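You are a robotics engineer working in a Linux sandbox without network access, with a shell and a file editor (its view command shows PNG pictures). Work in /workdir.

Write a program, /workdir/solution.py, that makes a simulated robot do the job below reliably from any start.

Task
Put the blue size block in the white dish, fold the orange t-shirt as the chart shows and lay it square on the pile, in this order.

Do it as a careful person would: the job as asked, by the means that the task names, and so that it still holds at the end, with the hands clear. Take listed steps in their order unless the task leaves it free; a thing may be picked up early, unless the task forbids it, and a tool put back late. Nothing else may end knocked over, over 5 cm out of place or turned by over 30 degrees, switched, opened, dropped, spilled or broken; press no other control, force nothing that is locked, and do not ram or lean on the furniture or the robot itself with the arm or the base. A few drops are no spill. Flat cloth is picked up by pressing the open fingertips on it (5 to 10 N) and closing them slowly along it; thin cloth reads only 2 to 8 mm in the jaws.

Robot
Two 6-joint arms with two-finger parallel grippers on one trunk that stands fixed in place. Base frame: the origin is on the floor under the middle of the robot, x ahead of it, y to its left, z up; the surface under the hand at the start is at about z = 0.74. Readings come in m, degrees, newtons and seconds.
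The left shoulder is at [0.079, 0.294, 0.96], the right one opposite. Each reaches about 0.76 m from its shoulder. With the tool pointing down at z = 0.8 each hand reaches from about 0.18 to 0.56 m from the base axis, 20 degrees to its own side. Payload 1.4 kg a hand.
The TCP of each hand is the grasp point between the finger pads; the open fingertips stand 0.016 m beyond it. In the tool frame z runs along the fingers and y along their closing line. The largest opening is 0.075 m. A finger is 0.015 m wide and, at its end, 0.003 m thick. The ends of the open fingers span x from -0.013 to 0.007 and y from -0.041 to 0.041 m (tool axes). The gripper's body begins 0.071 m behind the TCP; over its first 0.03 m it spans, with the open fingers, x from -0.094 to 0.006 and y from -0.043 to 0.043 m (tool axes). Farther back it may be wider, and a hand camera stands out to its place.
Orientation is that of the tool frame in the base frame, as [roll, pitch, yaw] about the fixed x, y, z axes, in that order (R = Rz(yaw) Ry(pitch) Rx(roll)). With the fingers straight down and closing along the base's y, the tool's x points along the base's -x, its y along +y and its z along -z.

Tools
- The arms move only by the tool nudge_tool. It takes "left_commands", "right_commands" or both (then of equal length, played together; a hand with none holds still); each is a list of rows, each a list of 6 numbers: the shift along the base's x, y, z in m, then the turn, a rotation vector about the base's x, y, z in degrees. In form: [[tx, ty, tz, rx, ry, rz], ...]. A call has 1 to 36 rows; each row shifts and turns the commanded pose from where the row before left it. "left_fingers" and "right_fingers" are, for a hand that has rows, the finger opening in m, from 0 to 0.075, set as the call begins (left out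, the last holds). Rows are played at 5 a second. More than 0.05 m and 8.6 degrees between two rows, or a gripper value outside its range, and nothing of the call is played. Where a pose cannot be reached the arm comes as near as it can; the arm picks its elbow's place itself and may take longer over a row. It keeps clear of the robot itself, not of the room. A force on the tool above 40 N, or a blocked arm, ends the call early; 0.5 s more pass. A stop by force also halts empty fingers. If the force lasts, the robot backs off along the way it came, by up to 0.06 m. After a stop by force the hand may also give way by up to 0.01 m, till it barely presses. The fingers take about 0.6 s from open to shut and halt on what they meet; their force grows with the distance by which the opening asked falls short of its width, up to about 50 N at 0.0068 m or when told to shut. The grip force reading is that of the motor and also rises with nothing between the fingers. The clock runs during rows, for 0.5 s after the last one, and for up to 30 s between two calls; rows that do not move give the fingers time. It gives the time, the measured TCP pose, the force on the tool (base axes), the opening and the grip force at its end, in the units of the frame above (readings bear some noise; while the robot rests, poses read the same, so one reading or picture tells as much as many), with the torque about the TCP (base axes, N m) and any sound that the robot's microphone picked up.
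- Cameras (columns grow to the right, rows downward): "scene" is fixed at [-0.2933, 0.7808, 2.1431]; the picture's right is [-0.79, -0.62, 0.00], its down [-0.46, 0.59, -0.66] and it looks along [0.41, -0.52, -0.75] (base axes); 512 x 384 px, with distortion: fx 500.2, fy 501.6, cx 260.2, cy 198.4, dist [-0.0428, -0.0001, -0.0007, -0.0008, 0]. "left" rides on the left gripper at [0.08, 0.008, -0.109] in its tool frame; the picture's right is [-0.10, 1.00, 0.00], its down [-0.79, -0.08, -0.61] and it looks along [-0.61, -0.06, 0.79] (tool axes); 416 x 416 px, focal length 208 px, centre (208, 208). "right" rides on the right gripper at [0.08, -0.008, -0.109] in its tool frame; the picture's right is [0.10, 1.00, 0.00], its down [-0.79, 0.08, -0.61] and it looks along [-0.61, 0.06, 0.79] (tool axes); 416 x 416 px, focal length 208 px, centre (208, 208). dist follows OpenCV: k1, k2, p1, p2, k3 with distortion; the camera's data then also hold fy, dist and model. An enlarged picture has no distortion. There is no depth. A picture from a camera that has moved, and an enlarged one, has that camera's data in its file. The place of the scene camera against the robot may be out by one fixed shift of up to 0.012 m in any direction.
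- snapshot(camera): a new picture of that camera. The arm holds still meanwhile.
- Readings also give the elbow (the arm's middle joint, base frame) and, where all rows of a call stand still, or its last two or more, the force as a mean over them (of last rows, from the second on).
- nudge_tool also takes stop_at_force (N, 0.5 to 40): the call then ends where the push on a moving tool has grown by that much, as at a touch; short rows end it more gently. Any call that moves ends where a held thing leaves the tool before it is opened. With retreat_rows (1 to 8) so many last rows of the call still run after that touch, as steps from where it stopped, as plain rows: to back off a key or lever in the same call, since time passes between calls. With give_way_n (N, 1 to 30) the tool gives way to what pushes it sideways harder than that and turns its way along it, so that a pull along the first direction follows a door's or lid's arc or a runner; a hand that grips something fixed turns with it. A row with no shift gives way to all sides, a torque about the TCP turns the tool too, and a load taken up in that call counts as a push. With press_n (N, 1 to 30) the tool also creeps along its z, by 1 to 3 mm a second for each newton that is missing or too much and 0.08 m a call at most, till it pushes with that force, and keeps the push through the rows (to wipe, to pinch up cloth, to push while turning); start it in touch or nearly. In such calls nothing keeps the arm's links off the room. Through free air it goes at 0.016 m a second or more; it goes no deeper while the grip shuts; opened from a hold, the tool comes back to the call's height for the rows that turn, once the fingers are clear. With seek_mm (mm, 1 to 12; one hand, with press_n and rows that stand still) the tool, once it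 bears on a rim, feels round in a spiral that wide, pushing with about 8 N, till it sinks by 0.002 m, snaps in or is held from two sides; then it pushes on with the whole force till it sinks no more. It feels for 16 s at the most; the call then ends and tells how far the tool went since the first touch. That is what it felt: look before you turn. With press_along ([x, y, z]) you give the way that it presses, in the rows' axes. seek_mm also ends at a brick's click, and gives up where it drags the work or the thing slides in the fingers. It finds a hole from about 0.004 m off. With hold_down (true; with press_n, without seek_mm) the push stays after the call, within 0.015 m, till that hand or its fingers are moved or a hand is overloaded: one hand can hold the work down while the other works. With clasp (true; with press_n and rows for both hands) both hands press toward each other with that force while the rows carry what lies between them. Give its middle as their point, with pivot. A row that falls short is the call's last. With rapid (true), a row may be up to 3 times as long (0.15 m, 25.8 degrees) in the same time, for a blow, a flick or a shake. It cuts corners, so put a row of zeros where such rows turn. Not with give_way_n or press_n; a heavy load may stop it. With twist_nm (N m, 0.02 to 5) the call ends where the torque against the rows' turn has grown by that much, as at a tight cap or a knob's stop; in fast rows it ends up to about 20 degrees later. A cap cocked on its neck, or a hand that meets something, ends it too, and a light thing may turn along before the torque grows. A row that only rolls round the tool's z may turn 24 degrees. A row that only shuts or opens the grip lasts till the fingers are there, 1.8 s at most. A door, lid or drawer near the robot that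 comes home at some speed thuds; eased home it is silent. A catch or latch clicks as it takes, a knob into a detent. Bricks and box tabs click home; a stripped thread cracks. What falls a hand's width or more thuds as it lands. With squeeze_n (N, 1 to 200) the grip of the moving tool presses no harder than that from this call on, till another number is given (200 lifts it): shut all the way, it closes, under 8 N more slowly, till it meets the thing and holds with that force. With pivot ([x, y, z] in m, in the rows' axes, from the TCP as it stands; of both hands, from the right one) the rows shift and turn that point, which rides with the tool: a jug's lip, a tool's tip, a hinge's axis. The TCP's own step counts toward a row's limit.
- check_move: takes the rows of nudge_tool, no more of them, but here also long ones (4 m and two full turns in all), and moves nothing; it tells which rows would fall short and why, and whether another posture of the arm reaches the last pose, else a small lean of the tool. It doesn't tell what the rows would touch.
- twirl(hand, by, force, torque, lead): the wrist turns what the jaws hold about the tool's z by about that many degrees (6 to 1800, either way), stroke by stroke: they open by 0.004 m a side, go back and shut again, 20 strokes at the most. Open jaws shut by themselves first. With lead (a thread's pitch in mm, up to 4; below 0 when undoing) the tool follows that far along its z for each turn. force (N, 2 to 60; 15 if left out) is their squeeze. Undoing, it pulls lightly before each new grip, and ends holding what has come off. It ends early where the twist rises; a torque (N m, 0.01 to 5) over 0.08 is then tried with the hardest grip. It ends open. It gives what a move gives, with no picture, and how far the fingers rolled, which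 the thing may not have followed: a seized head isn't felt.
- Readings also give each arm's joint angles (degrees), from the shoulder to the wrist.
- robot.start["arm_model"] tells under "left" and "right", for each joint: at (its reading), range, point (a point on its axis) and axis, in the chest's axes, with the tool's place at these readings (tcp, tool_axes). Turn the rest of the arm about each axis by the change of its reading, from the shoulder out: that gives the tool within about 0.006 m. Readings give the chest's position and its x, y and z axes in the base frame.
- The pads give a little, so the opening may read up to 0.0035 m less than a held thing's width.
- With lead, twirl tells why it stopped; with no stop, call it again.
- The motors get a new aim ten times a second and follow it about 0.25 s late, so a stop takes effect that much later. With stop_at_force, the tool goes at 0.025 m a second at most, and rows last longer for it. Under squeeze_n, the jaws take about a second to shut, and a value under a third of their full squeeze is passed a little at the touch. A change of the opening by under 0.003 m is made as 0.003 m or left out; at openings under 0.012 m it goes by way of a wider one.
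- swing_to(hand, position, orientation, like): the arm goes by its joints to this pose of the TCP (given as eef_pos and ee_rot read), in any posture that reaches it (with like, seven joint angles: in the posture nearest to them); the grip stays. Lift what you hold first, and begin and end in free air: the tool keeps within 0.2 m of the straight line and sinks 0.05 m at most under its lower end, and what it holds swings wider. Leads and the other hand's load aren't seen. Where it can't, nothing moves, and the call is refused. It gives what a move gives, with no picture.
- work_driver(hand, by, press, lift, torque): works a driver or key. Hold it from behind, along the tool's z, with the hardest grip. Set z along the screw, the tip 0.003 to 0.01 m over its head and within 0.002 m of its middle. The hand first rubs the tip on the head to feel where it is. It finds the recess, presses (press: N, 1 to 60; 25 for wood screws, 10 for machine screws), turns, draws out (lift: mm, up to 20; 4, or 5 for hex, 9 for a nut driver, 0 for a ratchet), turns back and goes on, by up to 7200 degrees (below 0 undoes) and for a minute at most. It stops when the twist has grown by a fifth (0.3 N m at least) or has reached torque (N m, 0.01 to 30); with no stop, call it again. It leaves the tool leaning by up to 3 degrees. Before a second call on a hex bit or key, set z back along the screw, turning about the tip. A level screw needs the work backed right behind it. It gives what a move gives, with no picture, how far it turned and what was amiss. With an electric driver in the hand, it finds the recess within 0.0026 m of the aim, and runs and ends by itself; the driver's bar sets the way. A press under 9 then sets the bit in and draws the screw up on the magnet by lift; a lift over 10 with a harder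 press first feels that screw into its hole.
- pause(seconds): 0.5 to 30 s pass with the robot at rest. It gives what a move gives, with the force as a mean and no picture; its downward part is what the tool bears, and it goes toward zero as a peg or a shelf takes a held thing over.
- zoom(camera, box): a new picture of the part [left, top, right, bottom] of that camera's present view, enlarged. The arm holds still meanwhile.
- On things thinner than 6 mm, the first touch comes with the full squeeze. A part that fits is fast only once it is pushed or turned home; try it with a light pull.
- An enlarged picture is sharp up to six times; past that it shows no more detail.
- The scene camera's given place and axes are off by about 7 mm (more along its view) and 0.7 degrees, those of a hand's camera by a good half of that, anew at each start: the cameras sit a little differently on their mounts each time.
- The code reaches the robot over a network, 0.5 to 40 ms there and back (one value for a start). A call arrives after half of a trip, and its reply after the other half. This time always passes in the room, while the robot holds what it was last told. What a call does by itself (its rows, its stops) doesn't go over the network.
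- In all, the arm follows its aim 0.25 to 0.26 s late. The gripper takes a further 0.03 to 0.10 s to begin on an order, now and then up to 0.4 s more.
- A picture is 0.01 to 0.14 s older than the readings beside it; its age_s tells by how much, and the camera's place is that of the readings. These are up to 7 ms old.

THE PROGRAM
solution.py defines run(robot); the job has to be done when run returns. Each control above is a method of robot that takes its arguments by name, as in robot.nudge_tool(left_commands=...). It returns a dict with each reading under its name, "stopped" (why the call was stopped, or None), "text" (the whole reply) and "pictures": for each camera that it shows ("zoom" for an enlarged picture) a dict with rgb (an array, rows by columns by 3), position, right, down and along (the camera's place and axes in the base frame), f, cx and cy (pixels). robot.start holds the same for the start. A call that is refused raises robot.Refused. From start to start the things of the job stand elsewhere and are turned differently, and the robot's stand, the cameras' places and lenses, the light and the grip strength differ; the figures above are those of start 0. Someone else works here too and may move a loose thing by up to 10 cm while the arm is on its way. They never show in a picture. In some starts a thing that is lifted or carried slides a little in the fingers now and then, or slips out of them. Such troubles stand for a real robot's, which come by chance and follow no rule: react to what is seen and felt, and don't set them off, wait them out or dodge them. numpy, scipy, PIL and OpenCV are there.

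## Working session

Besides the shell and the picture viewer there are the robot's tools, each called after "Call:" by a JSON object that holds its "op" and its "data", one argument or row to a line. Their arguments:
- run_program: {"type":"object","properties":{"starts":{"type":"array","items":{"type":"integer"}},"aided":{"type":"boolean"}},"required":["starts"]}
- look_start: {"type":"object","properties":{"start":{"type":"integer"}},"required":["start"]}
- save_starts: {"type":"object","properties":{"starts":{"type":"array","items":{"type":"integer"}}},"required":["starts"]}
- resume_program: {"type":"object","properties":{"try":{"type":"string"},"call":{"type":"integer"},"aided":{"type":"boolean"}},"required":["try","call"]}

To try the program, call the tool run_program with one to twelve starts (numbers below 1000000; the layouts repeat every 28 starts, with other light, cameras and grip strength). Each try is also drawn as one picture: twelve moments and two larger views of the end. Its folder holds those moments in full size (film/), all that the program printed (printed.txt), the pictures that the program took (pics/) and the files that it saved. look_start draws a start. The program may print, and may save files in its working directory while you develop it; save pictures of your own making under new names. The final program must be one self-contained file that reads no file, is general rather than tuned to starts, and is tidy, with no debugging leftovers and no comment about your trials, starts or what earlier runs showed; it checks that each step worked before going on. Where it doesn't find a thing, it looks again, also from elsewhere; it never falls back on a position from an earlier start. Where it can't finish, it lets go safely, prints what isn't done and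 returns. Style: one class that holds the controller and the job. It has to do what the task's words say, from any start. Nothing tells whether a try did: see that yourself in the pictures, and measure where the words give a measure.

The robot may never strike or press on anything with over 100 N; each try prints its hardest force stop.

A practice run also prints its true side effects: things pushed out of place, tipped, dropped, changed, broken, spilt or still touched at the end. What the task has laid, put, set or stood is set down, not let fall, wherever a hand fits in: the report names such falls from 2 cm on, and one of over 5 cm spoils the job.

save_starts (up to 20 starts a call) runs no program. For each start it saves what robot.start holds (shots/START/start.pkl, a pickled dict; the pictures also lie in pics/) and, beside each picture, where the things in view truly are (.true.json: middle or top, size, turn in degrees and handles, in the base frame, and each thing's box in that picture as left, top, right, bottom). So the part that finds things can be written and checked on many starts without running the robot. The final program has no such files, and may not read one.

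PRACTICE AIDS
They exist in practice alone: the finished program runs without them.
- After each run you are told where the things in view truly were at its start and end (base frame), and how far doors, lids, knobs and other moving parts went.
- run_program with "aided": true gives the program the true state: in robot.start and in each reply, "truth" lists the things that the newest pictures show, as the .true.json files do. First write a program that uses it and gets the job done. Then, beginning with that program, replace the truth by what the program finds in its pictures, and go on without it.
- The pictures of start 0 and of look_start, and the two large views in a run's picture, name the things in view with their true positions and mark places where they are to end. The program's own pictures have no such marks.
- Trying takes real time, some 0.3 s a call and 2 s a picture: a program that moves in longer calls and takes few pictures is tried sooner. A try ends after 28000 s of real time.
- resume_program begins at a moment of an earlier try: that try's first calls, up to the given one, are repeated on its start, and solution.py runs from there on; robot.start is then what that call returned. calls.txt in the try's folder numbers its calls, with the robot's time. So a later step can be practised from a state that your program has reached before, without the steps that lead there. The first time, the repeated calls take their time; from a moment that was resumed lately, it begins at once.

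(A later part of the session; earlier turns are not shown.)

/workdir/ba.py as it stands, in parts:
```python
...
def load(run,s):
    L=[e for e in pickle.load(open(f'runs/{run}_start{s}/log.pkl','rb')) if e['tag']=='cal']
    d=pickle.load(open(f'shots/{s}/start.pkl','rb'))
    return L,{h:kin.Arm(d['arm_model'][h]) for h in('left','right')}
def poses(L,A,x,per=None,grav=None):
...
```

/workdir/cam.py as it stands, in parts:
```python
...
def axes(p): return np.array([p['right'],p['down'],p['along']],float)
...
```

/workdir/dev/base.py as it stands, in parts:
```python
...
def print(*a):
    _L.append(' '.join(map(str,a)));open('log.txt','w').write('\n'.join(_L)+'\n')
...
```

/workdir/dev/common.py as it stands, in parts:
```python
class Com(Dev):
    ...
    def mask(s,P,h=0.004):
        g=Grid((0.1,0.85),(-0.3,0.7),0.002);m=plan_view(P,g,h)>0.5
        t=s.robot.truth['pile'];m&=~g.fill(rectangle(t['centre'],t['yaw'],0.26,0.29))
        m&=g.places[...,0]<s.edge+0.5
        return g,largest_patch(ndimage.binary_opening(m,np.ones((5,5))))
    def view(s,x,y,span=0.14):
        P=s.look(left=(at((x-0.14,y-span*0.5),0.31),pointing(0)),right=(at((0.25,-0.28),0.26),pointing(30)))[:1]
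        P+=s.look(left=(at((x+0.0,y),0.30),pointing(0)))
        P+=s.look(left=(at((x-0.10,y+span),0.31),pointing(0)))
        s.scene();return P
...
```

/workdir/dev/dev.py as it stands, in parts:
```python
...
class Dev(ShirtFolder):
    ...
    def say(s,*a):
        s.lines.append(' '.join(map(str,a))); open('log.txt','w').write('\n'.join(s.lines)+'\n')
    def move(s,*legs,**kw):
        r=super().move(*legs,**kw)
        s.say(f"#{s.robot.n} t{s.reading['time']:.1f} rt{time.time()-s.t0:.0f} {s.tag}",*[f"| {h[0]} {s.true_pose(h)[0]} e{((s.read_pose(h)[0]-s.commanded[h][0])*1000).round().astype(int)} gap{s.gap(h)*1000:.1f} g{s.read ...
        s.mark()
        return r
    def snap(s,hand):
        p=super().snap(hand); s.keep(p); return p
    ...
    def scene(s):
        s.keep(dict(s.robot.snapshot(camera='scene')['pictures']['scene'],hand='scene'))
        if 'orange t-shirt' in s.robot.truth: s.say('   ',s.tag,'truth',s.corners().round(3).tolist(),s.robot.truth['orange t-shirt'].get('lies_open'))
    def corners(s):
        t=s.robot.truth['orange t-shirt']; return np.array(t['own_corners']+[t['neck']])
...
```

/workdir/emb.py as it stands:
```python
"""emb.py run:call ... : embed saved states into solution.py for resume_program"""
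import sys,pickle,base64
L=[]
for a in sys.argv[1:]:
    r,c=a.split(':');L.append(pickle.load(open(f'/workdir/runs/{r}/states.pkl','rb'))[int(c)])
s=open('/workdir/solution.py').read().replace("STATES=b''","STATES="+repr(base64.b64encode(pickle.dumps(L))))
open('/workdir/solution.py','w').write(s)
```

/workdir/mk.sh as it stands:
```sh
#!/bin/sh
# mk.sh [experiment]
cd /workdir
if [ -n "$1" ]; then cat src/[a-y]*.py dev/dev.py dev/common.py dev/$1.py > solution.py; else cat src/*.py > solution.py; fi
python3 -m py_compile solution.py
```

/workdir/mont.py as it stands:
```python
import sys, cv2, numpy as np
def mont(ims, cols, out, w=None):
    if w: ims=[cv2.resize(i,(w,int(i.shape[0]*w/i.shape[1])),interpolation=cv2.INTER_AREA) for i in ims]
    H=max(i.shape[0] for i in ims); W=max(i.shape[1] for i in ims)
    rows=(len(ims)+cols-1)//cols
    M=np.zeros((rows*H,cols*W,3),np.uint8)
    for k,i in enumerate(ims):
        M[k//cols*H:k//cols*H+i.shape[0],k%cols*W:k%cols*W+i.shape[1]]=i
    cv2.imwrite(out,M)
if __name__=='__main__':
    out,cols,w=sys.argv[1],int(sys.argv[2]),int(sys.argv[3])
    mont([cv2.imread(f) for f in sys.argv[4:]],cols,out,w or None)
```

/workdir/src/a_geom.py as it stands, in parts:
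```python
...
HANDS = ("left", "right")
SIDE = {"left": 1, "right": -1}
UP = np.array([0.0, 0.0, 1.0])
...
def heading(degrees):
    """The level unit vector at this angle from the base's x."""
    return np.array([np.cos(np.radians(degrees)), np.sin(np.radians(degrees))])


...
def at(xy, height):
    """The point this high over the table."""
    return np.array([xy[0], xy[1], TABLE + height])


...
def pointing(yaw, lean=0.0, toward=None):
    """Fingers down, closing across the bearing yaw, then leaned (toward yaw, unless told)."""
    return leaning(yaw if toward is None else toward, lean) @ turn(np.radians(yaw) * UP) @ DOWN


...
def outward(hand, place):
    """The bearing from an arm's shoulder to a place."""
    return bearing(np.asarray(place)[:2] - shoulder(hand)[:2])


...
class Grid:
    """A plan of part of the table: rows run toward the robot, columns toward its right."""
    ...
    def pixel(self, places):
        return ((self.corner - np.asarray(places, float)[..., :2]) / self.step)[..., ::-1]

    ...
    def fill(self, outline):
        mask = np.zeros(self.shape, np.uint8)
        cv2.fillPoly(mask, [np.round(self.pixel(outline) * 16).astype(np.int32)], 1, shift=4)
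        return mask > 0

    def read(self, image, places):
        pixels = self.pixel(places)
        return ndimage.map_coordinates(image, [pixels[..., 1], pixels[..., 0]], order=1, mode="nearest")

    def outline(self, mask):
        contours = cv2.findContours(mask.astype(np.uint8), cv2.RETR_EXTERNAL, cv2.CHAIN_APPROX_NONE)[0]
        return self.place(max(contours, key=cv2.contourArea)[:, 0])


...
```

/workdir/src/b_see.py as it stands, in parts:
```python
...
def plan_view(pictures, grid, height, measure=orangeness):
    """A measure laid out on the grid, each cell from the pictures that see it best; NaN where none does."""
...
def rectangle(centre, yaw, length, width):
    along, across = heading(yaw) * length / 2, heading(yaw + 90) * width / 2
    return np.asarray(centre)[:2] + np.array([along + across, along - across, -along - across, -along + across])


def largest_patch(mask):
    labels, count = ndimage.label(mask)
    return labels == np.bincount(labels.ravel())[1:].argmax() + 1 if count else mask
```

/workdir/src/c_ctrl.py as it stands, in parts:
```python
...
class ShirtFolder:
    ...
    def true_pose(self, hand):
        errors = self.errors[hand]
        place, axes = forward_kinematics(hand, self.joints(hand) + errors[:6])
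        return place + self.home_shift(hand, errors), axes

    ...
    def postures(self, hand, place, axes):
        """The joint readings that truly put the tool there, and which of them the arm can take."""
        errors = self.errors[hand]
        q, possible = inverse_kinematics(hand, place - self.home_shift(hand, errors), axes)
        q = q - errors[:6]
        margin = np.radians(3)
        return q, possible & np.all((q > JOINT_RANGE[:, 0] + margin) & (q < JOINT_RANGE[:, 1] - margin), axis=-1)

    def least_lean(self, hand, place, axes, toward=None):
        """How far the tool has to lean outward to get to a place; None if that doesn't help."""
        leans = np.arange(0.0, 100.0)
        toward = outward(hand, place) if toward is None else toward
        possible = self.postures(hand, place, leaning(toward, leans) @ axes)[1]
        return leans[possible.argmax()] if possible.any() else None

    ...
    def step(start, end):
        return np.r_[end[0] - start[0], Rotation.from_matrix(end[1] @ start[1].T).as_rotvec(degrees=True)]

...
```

View /workdir/v/b.png

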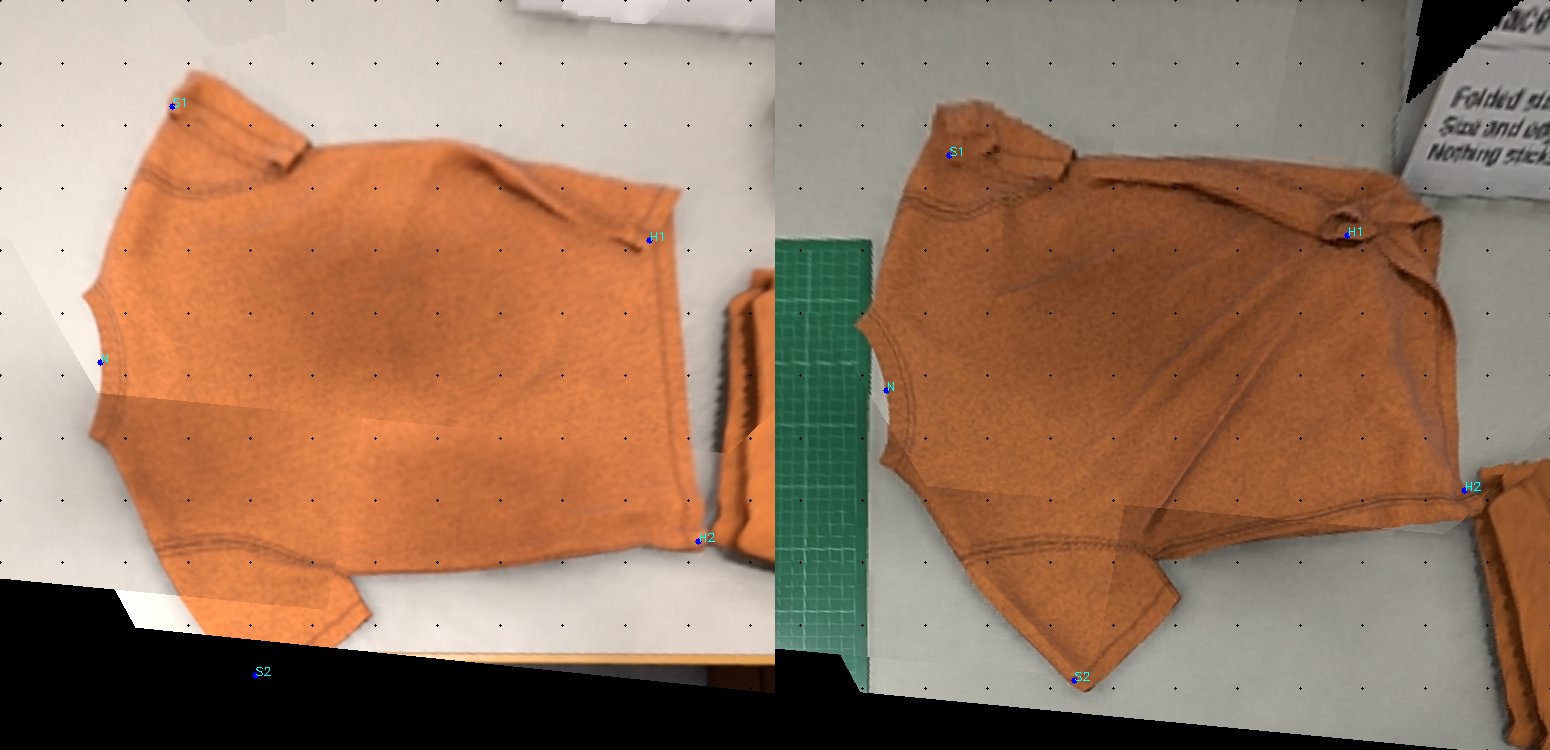

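```bash
cd /workdir && cat >> src/b_see.py <<'EOF'
class Frame:
    """Places on a garment: u across it, v from its lower end toward the collar, which lies at the bearing yaw."""

    def __init__(self, origin, yaw):
        self.origin, self.yaw = np.array(origin, float), float(yaw)
        self.axes = np.array([heading(yaw - 90), heading(yaw)])

    def place(self, uv):
        return self.origin + np.asarray(uv, float) @ self.axes

    def uv(self, places):
        return (np.asarray(places, float)[..., :2] - self.origin) @ self.axes.T


# Half of the spread shirt: hem, armpit, cuff, shoulder, neck and collar.
HALF_PATTERN = np.array([(0.168, 0.0), (0.171, 0.28), (0.2, 0.257), (0.255, 0.34), (0.152, 0.437),
                         (0.066, 0.471), (0.056, 0.484), (0.03, 0.475)])
PATTERN = np.r_[HALF_PATTERN, HALF_PATTERN[::-1] * [-1, 1]]
LENGTH = HALF_PATTERN[:, 1].max()


def signed_distance(grid, mask):
    """For each cell, how far it lies outside the mask."""
    return grid.step * (ndimage.distance_transform_edt(~mask) - ndimage.distance_transform_edt(mask))


def fit_pattern(outline, guess):
    """The frame of the spread shirt that has this outline; turned-over edges count little."""
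    grid = Grid((-0.4, 0.4), (-0.15, 0.65), 0.002)
    outside = signed_distance(grid, grid.fill(PATTERN))

    def cost(x):
        miss = grid.read(outside, Frame(x[:2] / 100, x[2]).uv(outline)) / 0.005
        return np.where(miss > 0, np.hypot(miss, 1) - 1, 0.4 * np.log1p(miss ** 2)).mean()

    start = np.r_[guess.origin * 100, guess.yaw]
    x = minimize(cost, start, method="Nelder-Mead", options={"initial_simplex": start + 3 * np.eye(4, 3)}).x
    return Frame(x[:2] / 100, x[2])


def fit_band(places, yaw):
    """The frame, width and length of a folded garment that covers these places, its collar near the bearing yaw."""
    frame = Frame(places.mean(0), yaw)
    for _ in range(3):
        u, v = frame.uv(places).T
        levels = np.linspace(v.min() + 0.03, v.max() - 0.05, 16)
        sides = np.array([(u[near].min(), u[near].max()) for near in np.abs(v - levels[:, None]) < 0.003])
        slope, middle = np.polyfit(levels, sides.mean(1), 1)
        frame = Frame(frame.place([middle, 0]), frame.yaw - np.degrees(np.arctan(slope)))
    u, v = frame.uv(places).T
    end = np.median([v[np.abs(u - across) < 0.003].min() for across in np.linspace(-0.06, 0.06, 9)])
    return Frame(frame.place([0, end]), frame.yaw), np.median(np.diff(sides)), v.max() - end


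EOF
cat >> dev/common.py <<'EOF'
    def release(s,hands,shift=None,lift=0.09,op=0.04):
        legs=[]
        if shift is not None: legs.append(({h:(s.aim[h][0]+shift,s.aim[h][1]) for h in hands},0.1))
        sh=0 if shift is None else shift
        legs.append(({h:(s.aim[h][0]+sh+lift*UP,s.aim[h][1]) for h in hands},0.25))
        s.move(*legs,fingers={h:op for h in hands},wait=1)
    def grip(s,poses,op=0.035,depth=0.007,base=0.0):
        def lv(z): return {h:(at(p,z+base),R) for h,(p,R) in poses.items()}
        s.move((lv(0.08),0.25),(lv(0.034),0.15),(lv(0.017-depth),0.03),fingers={h:op for h in poses})
        def adj(h):
            p=s.true_pose(h)[0];return (np.r_[s.aim[h][0][:2],max(p[2]-depth,s.aim[h][0][2])],poses[h][1])
        s.move(({h:adj(h) for h in poses},0.05),fingers={h:0 for h in poses})
    def tool(s,hand,xy,yaw,least=0,toward=None):
        toward=yaw if toward is None else toward
        lean=s.least_lean(hand,at(xy,0.008),pointing(yaw),toward)
        if lean is None or lean>42: s.say('too far',hand,xy,yaw,lean); lean=42
        return pointing(yaw,max(lean,least),toward)
    def side(s,F,places,side,half=0.102,allow=0.0):
        uv=F.uv(places[places[:,0]>s.edge+0.012]);u=uv[:,0]*side;v=uv[:,1]
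        k=np.argmax(u-0.7*v-9*(v>0.1));hem=np.array([u[k]-0.012,v[k]+0.018]);k=np.argmax(u+0.2*v-9*(v<0.2));sl=np.array([u[k]-0.022,v[k]])
        G={'right':hem,'left':sl};P={h:F.place(g*[side,1]) for h,g in G.items()}
        a=F.yaw-90
        if side<0: R={'right':s.tool('right',P['right'],a+90),'left':s.tool('left',P['left'],a-90)}
        else: R={'right':s.tool('right',P['right'],a+25,25),'left':s.tool('left',P['left'],a,25)}
        s.say('side',side,G,P)
        s.grip({h:(P[h],R[h]) for h in G})
        legs=[]
        for t in np.linspace(0,1,7)[1:]:
            goal={}
            for h,g in G.items():
                r=g[0]-half;uu=half+r*np.cos(np.pi*t)+allow*t
                goal[h]=(at(F.place([uu*side,g[1]]),0.018+0.012*t+0.7*r*np.sin(np.pi*t)),R[h])
            legs.append((goal,0.2))
        s.move(*legs)
        s.release(HANDS,shift=np.r_[-side*0.03*F.axes[0],0])
    def half(s,F,L):
        a=F.yaw-90;G={'right':np.array([-0.088,0.018]),'left':np.array([0.088,0.018])};P={h:F.place(g) for h,g in G.items()}
        R={'right':s.tool('right',P['right'],a+90),'left':s.tool('left',P['left'],a-75)}
        s.grip({h:(P[h],R[h]) for h in G},op=0.045,depth=0.008,base=0.003)
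        def both(F,v,z): return {h:(at(F.place([g[0],v]),z),R[h]) for h,g in G.items()}
        s.move((both(F,0.03,0.08),0.15),(both(F,0.0,0.2),0.15),rest=1)
        s.tag='halfup';Q=[s.snap('left'),s.snap('right')];s.scene()
        g=Grid((0.1,0.85),(-0.3,0.7),0.002);m=plan_view(Q[:1],g,0.004)>0.5;m=largest_patch(ndimage.binary_opening(m,np.ones((5,5))))
        uv=F.uv(g.places[m]);uv=uv[np.abs(uv[:,0])<0.12];vc=uv[:,1].max();s.say('collar at',vc,'truth',F.uv(s.corners()[4]))
        vc=F.uv(s.corners()[4])[1]+0.011
        vf=vc-0.248;land=vf+(L-0.248)-0.018-0.012
        s.tag='half'
        s.move((both(F,vf+0.3*(land-vf),0.18),0.15),(both(F,vf+0.75*(land-vf),0.11),0.15),(both(F,land,0.04),0.15))
        s.release(HANDS,shift=np.r_[0.0*F.axes[1],0])
EOF
cat > dev/e8.py <<'EOF'
class Exp(Com):
    def band(s,yaw):
        g,m=s.mask(s.view(s.xs+0.24,s.ye+0.2));F,W,L=fit_band(g.places[m],yaw);s.say('band',F.origin,F.yaw,W,L);return F,W,L
    def go(s):
        s.tag='flat';P=s.view(s.xs+0.24,s.ye+0.26);g,m=s.mask(P);o=g.outline(m)[::2]
        F=fit_pattern(o,Frame(o.mean(0)-[0,0.26],90));s.say('frame',F.origin,F.yaw)
        s.tag='near';s.side(F,g.places[m],-1)
        s.tag='one';g,m=s.mask(s.view(s.xs+0.24,s.ye+0.26))
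        s.tag='far';s.side(F,g.places[m],1)
        s.tag='strip';F,W,L=s.band(F.yaw)
        s.tag='hem';s.half(F,L)
        s.tag='packet';F,W,L=s.band(F.yaw)
EOF
./mk.sh e8; cat > t1.py <<'EOF'
from top import *
exec(open('src/b_see.py').read())
ims=[]
for r in ('009_start2','010_start0'):
    A=pickle.load(open(f'runs/{r}/pics.pkl','rb'));P=[p for p in A if p['hand']=='left']
    g=Grid((0.1,0.85),(-0.3,0.7),0.002);pv=plan_view(P,g,0.004);m=pv>0.5
    t=P[0]['truth']['pile'];m&=~g.fill(rectangle(t['centre'],t['yaw'],0.26,0.29));m=largest_patch(ndimage.binary_opening(m,np.ones((5,5))))
    o=g.outline(m)[::2];F=fit_pattern(o,Frame(o.mean(0)-[0,0.26],90));print(F.origin,F.yaw)
    im=cv2.cvtColor((np.nan_to_num(pv,nan=0.2)*255).astype(np.uint8),cv2.COLOR_GRAY2BGR);im[m,0]=0
    cv2.polylines(im,[g.pixel(F.place(PATTERN)).round().astype(np.int32)],True,(0,0,255),1);ims.append(cv2.resize(im,None,fx=1.6,fy=1.6))
mont(ims,2,'v/a.png')
EOF
python3 t1.py
```

```text
[ 0.53112203 -0.04320955] 94.24093506976874
[0.56158603 0.07518063] 99.83581037421533
```

View /workdir/v/a.png

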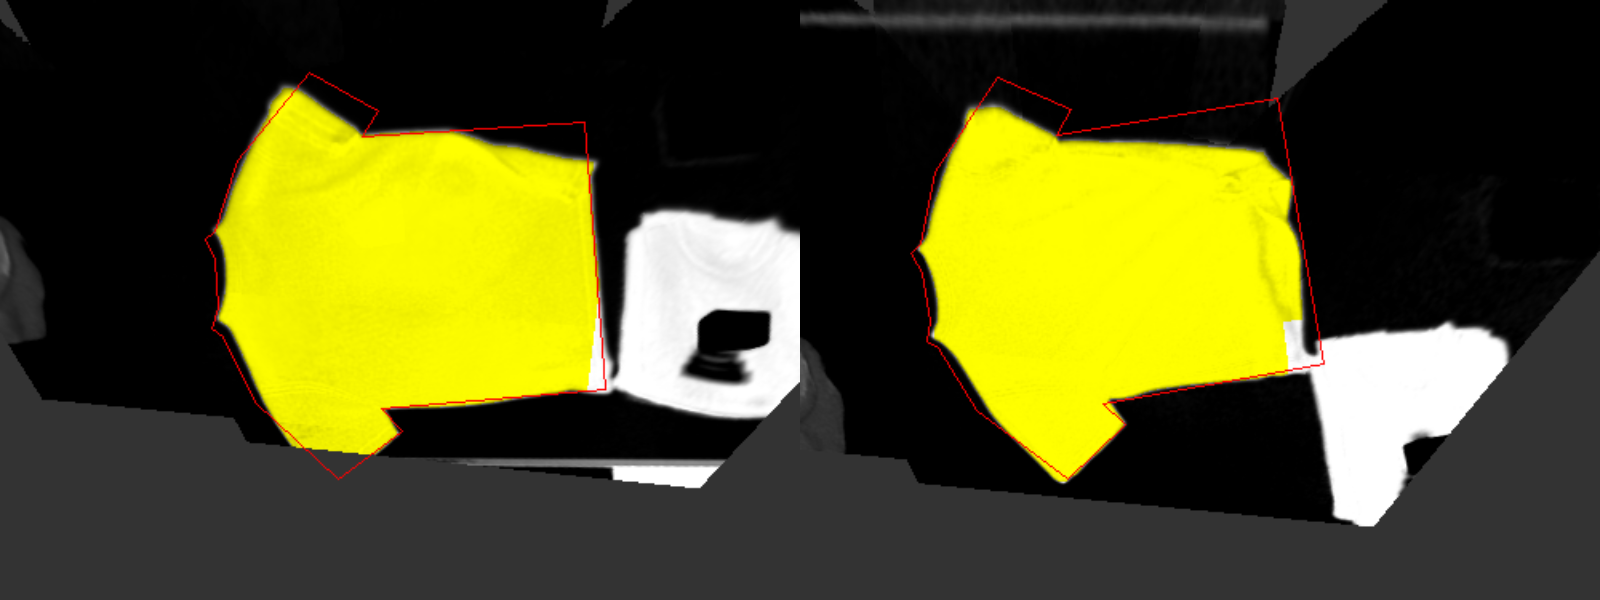

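```bash
cd /workdir && sed -i "s/t\['yaw'\],0.26,0.29/t['yaw'],0.228,0.27/" dev/common.py && sed -i 's/x-0.14,y-span\*0.5),0.31/x-0.19,y-span*0.3),0.31/' dev/common.py && ./mk.sh e8 && python3 emb.py 008_start2:57
```

```text
(no output)
```

Call:
{"op": "resume_program", "data": {
  "try": "008_start2",
  "call": 57,
  "aided": true
}}

```text
start 2: the program ran to its end; ended at 147 s after 48 calls; force stops 0; side effects: none; picture: runs/011_start2/film.png
truly, at the start (base frame, m): blue size block middle [0.42, -0.168, 0.791], turned -93.0 degrees; white dish top [0.694, -0.183, 0.744], turned -83.0 degrees; orange t-shirt middle [0.589, 0.2, 0.762], its own corners (two of the hem, then the upper outer ends) [[0.545, 0.216, 0.746], [0.565, 0.216, 0.741], [0.603, 0.121, 0.741], [0.555, 0.345, 0.743]], the middle of its top edge [0.678, 0.215, 0.742], 21% lying open; folded orange t-shirt middle [0.454, -0.176, 0.771], turned -97.0 degrees; folded orange t-shirt middle [0.463, -0.18, 0.75], turned -100.0 degrees; white dish middle [0.694, -0.183, 0.751], turned -83.0 degrees
truly, at the end (base frame, m): blue size block middle [0.42, -0.168, 0.791], turned -93.0 degrees; white dish top [0.694, -0.183, 0.744], turned -83.0 degrees; orange t-shirt middle [0.518, 0.201, 0.747], its own corners (two of the hem, then the upper outer ends) [[0.601, -0.028, 0.753], [0.525, -0.05, 0.755], [0.445, 0.323, 0.749], [0.473, 0.332, 0.766]], the middle of its top edge [0.486, 0.418, 0.742], 53% lying open; yellow cloth middle [0.527, 0.719, 0.757], its own corners [[0.607, 0.797, 0.743], [0.591, 0.756, 0.743], [0.436, 0.663, 0.743], [0.452, 0.802, 0.743]], 35% lying open
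```

```bash
cd /workdir; cut -c1-260 runs/011*/log.txt; python3 top.py v/a.png 011 one,strip,halfup,packet 4
```

```text
#58 t91.7 rt2 flat | l [0.312 0.166 1.053] e[2 2 3] gap75.1 g0 | r [ 0.251 -0.277  1.   ] e[0 3 0] gap74.8 g0 
#61 t93.4 rt5 flat | l [0.5   0.207 1.043] e[0 1 4] gap75.1 g0 | r [ 0.251 -0.277  1.   ] e[0 3 0] gap74.8 g0 
#63 t95.0 rt7 flat | l [0.401 0.346 1.05 ] e[1 0 0] gap75.1 g0 | r [ 0.251 -0.277  1.   ] e[0 3 0] gap74.8 g0 
    flat truth [[0.608, -0.019, 0.755], [0.367, -0.058, 0.752], [0.26, 0.296, 0.736], [0.715, 0.362, 0.755], [0.51, 0.42, 0.742]] 0.89
frame [ 0.531 -0.043] 94.26056676898557
side -1 {'right': array([0.159, 0.026]), 'left': array([0.197, 0.387])} {'right': array([ 0.371, -0.029]), 'left': array([0.306, 0.328])}
#66 t99.8 rt21 near | l [0.307 0.328 0.758] e[1 1 8] gap35.1 g1 | r [ 0.371 -0.026  0.758] e[1 2 8] gap34.8 g0 
#67 t105.4 rt71 near | l [0.309 0.33  0.758] e[3 2 7] gap2.9 g14 | r [ 0.373 -0.025  0.758] e[3 3 8] gap2.6 g53 
#68 t108.2 rt93 near | l [0.493 0.342 0.771] e[-2  1  2] gap2.9 g13 | r [ 0.481 -0.02   0.77 ] e[-2  1  0] gap2.6 g53 
#69 t110.5 rt109 near | l [0.526 0.343 0.858] e[ 1 -1 -2] gap40.0 g0 | r [ 0.513 -0.016  0.859] e[-1  2 -2] gap39.7 g0 
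#70 t114.3 rt114 one | l [0.311 0.165 1.05 ] e[0 1 0] gap74.8 g0 | r [ 0.25  -0.278  0.999] e[-1  2 -1] gap74.5 g0 
#73 t116.0 rt117 one | l [0.499 0.205 1.041] e[-1  0  1] gap74.8 g0 | r [ 0.25  -0.278  0.999] e[-1  2 -1] gap74.5 g0 
#75 t117.5 rt119 one | l [0.403 0.348 1.05 ] e[2 2 0] gap74.8 g0 | r [ 0.25  -0.278  0.999] e[-1  2 -1] gap74.5 g0 
    one truth [[0.604, -0.019, 0.754], [0.517, -0.047, 0.755], [0.457, 0.329, 0.749], [0.71, 0.365, 0.755], [0.504, 0.42, 0.742]] 0.66
too far left [0.714 0.348] 4.260566768985569 44.0
side 1 {'right': array([0.101, 0.013]), 'left': array([0.212, 0.377])} {'right': array([ 0.631, -0.023]), 'left': array([0.714, 0.348])}
#78 t121.9 rt129 far | l [0.716 0.35  0.757] e[2 1 7] gap34.8 g0 | r [ 0.632 -0.022  0.758] e[2 1 9] gap34.5 g0 
#79 t123.2 rt150 far | l [0.717 0.349 0.758] e[2 1 7] gap2.3 g53 | r [ 0.634 -0.02   0.76 ] e[3 3 8] gap2.9 g53 
#80 t126.0 rt166 far | l [0.498 0.332 0.773] e[3 0 3] gap2.3 g53 | r [ 0.631 -0.022  0.766] e[-2  1 -4] gap2.9 g53 
#81 t127.9 rt179 far | l [0.464 0.329 0.858] e[-2 -1 -3] gap40.3 g0 | r [ 0.602 -0.025  0.856] e[-1  0 -3] gap40.0 g0 
#82 t130.7 rt184 strip | l [0.311 0.104 1.048] e[ 0  0 -2] gap75.1 g0 | r [ 0.251 -0.279  1.   ] e[ 1  1 -1] gap75.1 g0 
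#85 t132.3 rt187 strip | l [0.497 0.144 1.042] e[-3 -2  2] gap75.1 g0 | r [ 0.251 -0.279  0.999] e[ 1  1 -1] gap75.1 g0 
#87 t133.9 rt189 strip | l [0.402 0.283 1.049] e[ 2 -2 -1] gap75.1 g0 | r [ 0.251 -0.279  0.999] e[ 1  1 -1] gap75.1 g0 
    strip truth [[0.601, -0.028, 0.753], [0.525, -0.05, 0.755], [0.445, 0.323, 0.749], [0.473, 0.332, 0.766], [0.486, 0.418, 0.742]] 0.53
band [ 0.547 -0.048] 96.15865650202838 0.20738674788439582 0.4784298198385237
too far left [ 0.632 -0.021] -68.84134349797162 57.0
#90 t137.2 rt193 hem | l [0.6   0.023 0.856] e[0 0 0] gap44.9 g0 | r [ 0.429 -0.073  0.846] e[0 0 0] gap44.9 g0 stopped in row 12 (left hand): the arm was blocked (arm near the other arm); the commanded pose is now the measured one left hand out of reach, appr
#91 t138.2 rt194 hem | l [0.6   0.021 0.863] e[ 0 -3  7] gap0.0 g40 | r [ 0.429 -0.074  0.846] e[ 0 -2  0] gap0.0 g37 
#92 t139.0 rt195 hem | l [0.617 0.012 0.848] e[-17  51 -92] gap0.0 g40 | r [ 0.444 -0.05   0.838] e[ -14    8 -102] gap0.0 g36  left hand out of reach, approached as far as the arm can: row 1 (row 1: the arm would meet the other arm; short by 0.004 m and 1.0 d
    halfup truth [[0.601, -0.028, 0.753], [0.525, -0.05, 0.755], [0.445, 0.323, 0.749], [0.473, 0.332, 0.766], [0.486, 0.418, 0.742]] 0.53
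collar at 0.09883655357202474 truth [-0.01  0.47]
#96 t142.2 rt199 half | l [0.576 0.334 0.794] e[-12 -57  16] gap0.0 g41 | r [0.406 0.283 0.783] e[  0 -75  -5] gap0.0 g36  left hand out of reach, approached as far as the arm can: row 12 (row 12: the arm can't take that pose from this posture; short by 0.01 m
#97 t144.0 rt200 half | l [0.575 0.335 0.884] e[-13 -56  14] gap40.0 g0 | r [0.416 0.3   0.861] e[  3 -75  -9] gap40.0 g0 
#98 t145.2 rt202 packet | l [0.557 0.321 0.888] e[ 247  214 -161] gap75.1 g0 | r [0.407 0.277 0.865] e[ 161  554 -131] gap75.1 g0  right hand out of reach, approached as far as the arm can: row 3 (row 3: the arm is stretched; short by 0.011 m and 6.0 degrees)
#101 t146.0 rt204 packet | l [0.558 0.321 0.891] e[  60  173 -149] gap75.1 g0 | r [0.408 0.277 0.863] e[ 161  554 -133] gap75.1 g0  left hand out of reach, approached as far as the arm can: row 1 (row 1: joint 4 at its end (1 is at the shoulder); short by 0.05
#103 t146.8 rt206 packet | l [0.544 0.334 0.887] e[ 146   46 -162] gap75.1 g0 | r [0.408 0.277 0.863] e[ 161  554 -133] gap75.1 g0  left hand out of reach, approached as far as the arm can: row 1 (row 1: joint 4 at its end (1 is at the shoulder); short by 0.02
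    packet truth [[0.601, -0.028, 0.753], [0.525, -0.05, 0.755], [0.445, 0.323, 0.749], [0.473, 0.332, 0.766], [0.486, 0.418, 0.742]] 0.53
band [0.535 0.011] 94.56569357948244 0.20893324520870843 0.3976994623222804
```

View /workdir/v/a.png

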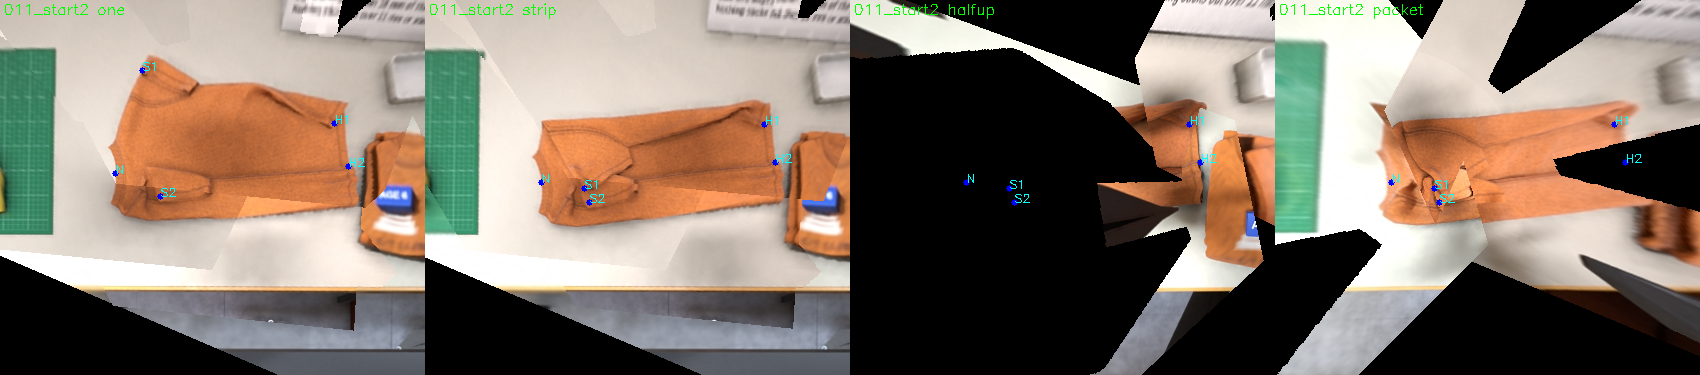

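```bash
cd /workdir
cat > dev/e9.py <<'EOF'
class Exp(Dev):
    def go(s):
        rng=np.random.default_rng(int(abs(s.robot.start['left_eef_pos'][0])*1e4));D=[]
        s.move(({'left':(at((0.33,0.3),0.26),pointing(0)),'right':(at((0.33,-0.3),0.26),pointing(0))},0.25))
        def ori(h,p):
            yaw=outward(h,p)+rng.uniform(-95,95);tw=yaw if rng.random()<0.5 else outward(h,p)+rng.uniform(-40,40)
            return pointing(yaw,rng.uniform(-10,50),tw)
        def ok(h,ps,R): return all(s.postures(h,p,R)[1] for p in ps)
        while len(D)<260:
            z=rng.uniform(0.02,0.3)
            if len(D)<190:
                c=np.array([rng.uniform(0.25,0.55),rng.uniform(-0.2,0.3)]);d=heading(rng.uniform(-10,100))
                A={h:at(c+SIDE[h]*0.15*d,z) for h in HANDS};B={h:at(c+SIDE[h]*0.01*d,z) for h in HANDS}
                R={h:ori(h,at(c,0)) for h in HANDS}
            else:
                h=HANDS[rng.integers(2)];y=SIDE[h]*rng.uniform(-0.25,0.55);A={h:at((0.36,y),z)};B={h:at((0.14,y),z)};R={h:ori(h,at((0.22,y),0))}
            if not all(ok(h,[A[h],B[h],(A[h]+B[h])/2],R[h]) for h in A): continue
            call={h+'_commands':[s.step(s.commanded[h],(A[h],R[h])).tolist(),np.r_[B[h]-A[h],0,0,0].tolist()] for h in A}
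            try: t=s.robot.check_move(**call)['text']
            except s.robot.Refused as e: t='refused '+str(e)
            D.append((A,B,R,t))
        pickle.dump(D,open('coll.pkl','wb'))
EOF
./mk.sh e9
```

```text
(no output)
```

Call:
{"op": "run_program", "data": {
  "starts": [4,6,0],
  "aided": true
}}

```text
start 4: the program ran to its end; ended at 9 s after 261 calls; force stops 0; side effects: none; picture: runs/012_start4/film.png
truly, at the start (base frame, m): blue size block middle [0.293, -0.258, 0.791], turned -72.0 degrees; white dish top [0.56, -0.222, 0.744], turned -91.0 degrees; orange t-shirt middle [0.365, 0.081, 0.762], its own corners (two of the hem, then the upper outer ends) [[0.321, 0.098, 0.746], [0.341, 0.097, 0.741], [0.378, 0.002, 0.741], [0.332, 0.226, 0.743]], the middle of its top edge [0.454, 0.095, 0.742], 21% lying open; folded orange t-shirt middle [0.327, -0.253, 0.771], turned -77.0 degrees; folded orange t-shirt middle [0.338, -0.24, 0.75], turned -79.0 degrees; white dish middle [0.56, -0.222, 0.751], turned -91.0 degrees; folding chart middle [0.733, -0.221, 0.873], turned -93.0 degrees
truly, at the end (base frame, m): blue size block middle [0.293, -0.258, 0.791], turned -72.0 degrees; white dish top [0.56, -0.222, 0.744], turned -91.0 degrees; orange t-shirt middle [0.365, 0.081, 0.762], its own corners (two of the hem, then the upper outer ends) [[0.321, 0.098, 0.746], [0.341, 0.097, 0.741], [0.378, 0.002, 0.741], [0.332, 0.226, 0.743]], the middle of its top edge [0.454, 0.095, 0.742], 21% lying open; folded orange t-shirt middle [0.327, -0.253, 0.771], turned -77.0 degrees; folded orange t-shirt middle [0.338, -0.24, 0.75], turned -79.0 degrees; white dish middle [0.56, -0.222, 0.751], turned -91.0 degrees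; folding chart middle [0.733, -0.221, 0.873], turned -93.0 degrees

start 6: the program ran to its end; ended at 5 s after 261 calls; force stops 0; side effects: none; picture: runs/012_start6/film.png
truly, at the start (base frame, m): blue size block middle [0.356, -0.117, 0.791], turned -87.0 degrees; white dish top [0.623, -0.213, 0.744], turned -68.0 degrees; orange t-shirt middle [0.477, 0.188, 0.762], its own corners (two of the hem, then the upper outer ends) [[0.43, 0.191, 0.746], [0.449, 0.196, 0.741], [0.511, 0.116, 0.741], [0.404, 0.317, 0.743]], the middle of its top edge [0.558, 0.226, 0.742], 21% lying open; folded orange t-shirt middle [0.39, -0.121, 0.771], turned -92.0 degrees; folded orange t-shirt middle [0.399, -0.12, 0.75], turned -95.0 degrees
truly, at the end (base frame, m): blue size block middle [0.356, -0.117, 0.791], turned -87.0 degrees; white dish top [0.623, -0.213, 0.744], turned -68.0 degrees; orange t-shirt middle [0.477, 0.188, 0.762], its own corners (two of the hem, then the upper outer ends) [[0.43, 0.191, 0.746], [0.449, 0.196, 0.741], [0.511, 0.116, 0.741], [0.404, 0.317, 0.743]], the middle of its top edge [0.558, 0.226, 0.742], 21% lying open; folded orange t-shirt middle [0.39, -0.121, 0.771], turned -92.0 degrees; folded orange t-shirt middle [0.399, -0.12, 0.75], turned -95.0 degrees; white dish middle [0.623, -0.213, 0.751], turned -68.0 degrees

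start 0: the program ran to its end; ended at 9 s after 261 calls; force stops 0; side effects: none; picture: runs/012_start0/film.png
truly, at the start (base frame, m): blue size block middle [0.284, -0.052, 0.791], turned -78.0 degrees; white dish top [0.57, -0.211, 0.744], turned -86.0 degrees; orange t-shirt middle [0.4, 0.198, 0.762], its own corners (two of the hem, then the upper outer ends) [[0.355, 0.185, 0.746], [0.371, 0.196, 0.741], [0.457, 0.143, 0.741], [0.287, 0.295, 0.743]], the middle of its top edge [0.463, 0.262, 0.742], 21% lying open; folded orange t-shirt middle [0.319, -0.051, 0.771], turned -83.0 degrees; folded orange t-shirt middle [0.331, -0.041, 0.75], turned -85.0 degrees; white dish middle [0.57, -0.211, 0.751], turned -86.0 degrees; folding chart middle [0.741, -0.091, 0.873], turned -92.0 degrees
truly, at the end (base frame, m): blue size block middle [0.284, -0.052, 0.791], turned -78.0 degrees; white dish top [0.57, -0.211, 0.744], turned -86.0 degrees; orange t-shirt middle [0.4, 0.198, 0.762], its own corners (two of the hem, then the upper outer ends) [[0.355, 0.185, 0.746], [0.371, 0.196, 0.741], [0.457, 0.143, 0.741], [0.287, 0.295, 0.743]], the middle of its top edge [0.463, 0.262, 0.742], 21% lying open; folded orange t-shirt middle [0.319, -0.051, 0.771], turned -83.0 degrees; folded orange t-shirt middle [0.331, -0.041, 0.75], turned -85.0 degrees; white dish middle [0.57, -0.211, 0.751], turned -86.0 degrees
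```

```bash
cd /workdir; python3 - <<'EOF'
import pickle,glob,re,collections
D=[d for f in glob.glob('runs/012_*/coll.pkl') for d in pickle.load(open(f,'rb'))]
print(len(D))
c=collections.Counter((len(d[0]),re.sub(r'-?\d+\.\d+','#',d[3].split('\n')[0])[:110].split(';')[0]) for d in D)
for k,v in c.most_common(14): print(v,k)
for d in D[:6]: print(d[3])
EOF
```

```text
780
384 (2, 'left hand would fall short: row 2 (row 2: the arm would meet the other arm')
116 (2, 'every row is in reach')
102 (1, 'every row is in reach')
54 (1, "left hand would fall short: row 2 (row 2: the arm would meet the robot's body")
53 (1, "right hand would fall short: row 2 (row 2: the arm would meet the robot's body")
51 (2, "right hand would fall short: row 1, 2 (row 1: the arm would meet the robot's body")
5 (2, 'left hand would fall short: row 1, 2 (row 1: the arm would meet the other arm')
4 (2, "left hand would fall short: row 1, 2 (row 1: the arm would meet the robot's body")
2 (2, 'left hand would fall short: row 1 (row 1: the arm would meet the other arm')
2 (2, "right hand would fall short: row 2 (row 2: the arm would meet the robot's body")
2 (2, "left hand would fall short: row 2 (row 2: the arm would meet the robot's body")
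2 (2, "right hand would fall short: row 1 (row 1: the arm would meet the robot's body")
2 (2, 'right hand would fall short: row 2 (row 2: the arm would meet the other arm')
1 (1, 'right hand would fall short: row 2 (row 2: the arm would meet the other arm')
left hand would fall short: row 2 (row 2: the arm would meet the other arm; short by 0.006 m and 0.0 degrees; another posture of the arm reaches the last pose)
left hand would fall short: row 2 (row 2: the arm would meet the other arm; short by 0.042 m and 0.0 degrees; another posture of the arm reaches the last pose)
right hand would fall short: row 2 (row 2: the arm would meet the other arm; short by 0.035 m and 0.0 degrees; another posture of the arm reaches the last pose)
left hand would fall short: row 2 (row 2: the arm would meet the other arm; short by 0.058 m and 0.0 degrees; another posture of the arm reaches the last pose)
right hand would fall short: row 1, 2 (row 1: the arm would meet the robot's body; short by 0.121 m and 20.0 degrees; another posture of the arm reaches the last pose)
every row is in reach
left hand would fall short: row 2 (row 2: the arm would meet the other arm; short by 0.016 m and 0.0 degrees; another posture of the arm reaches the last pose)
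right hand would fall short: row 2 (row 2: the arm would meet the other arm; short by 0.012 m and 0.0 degrees; another posture of the arm reaches the last pose)
left hand would fall short: row 2 (row 2: the arm would meet the other arm; short by 0.034 m and 0.0 degrees; another posture of the arm reaches the last pose)
right hand would fall short: row 2 (row 2: the arm would meet the other arm; short by 0.023 m and 0.0 degrees; another posture of the arm reaches the last pose)
```

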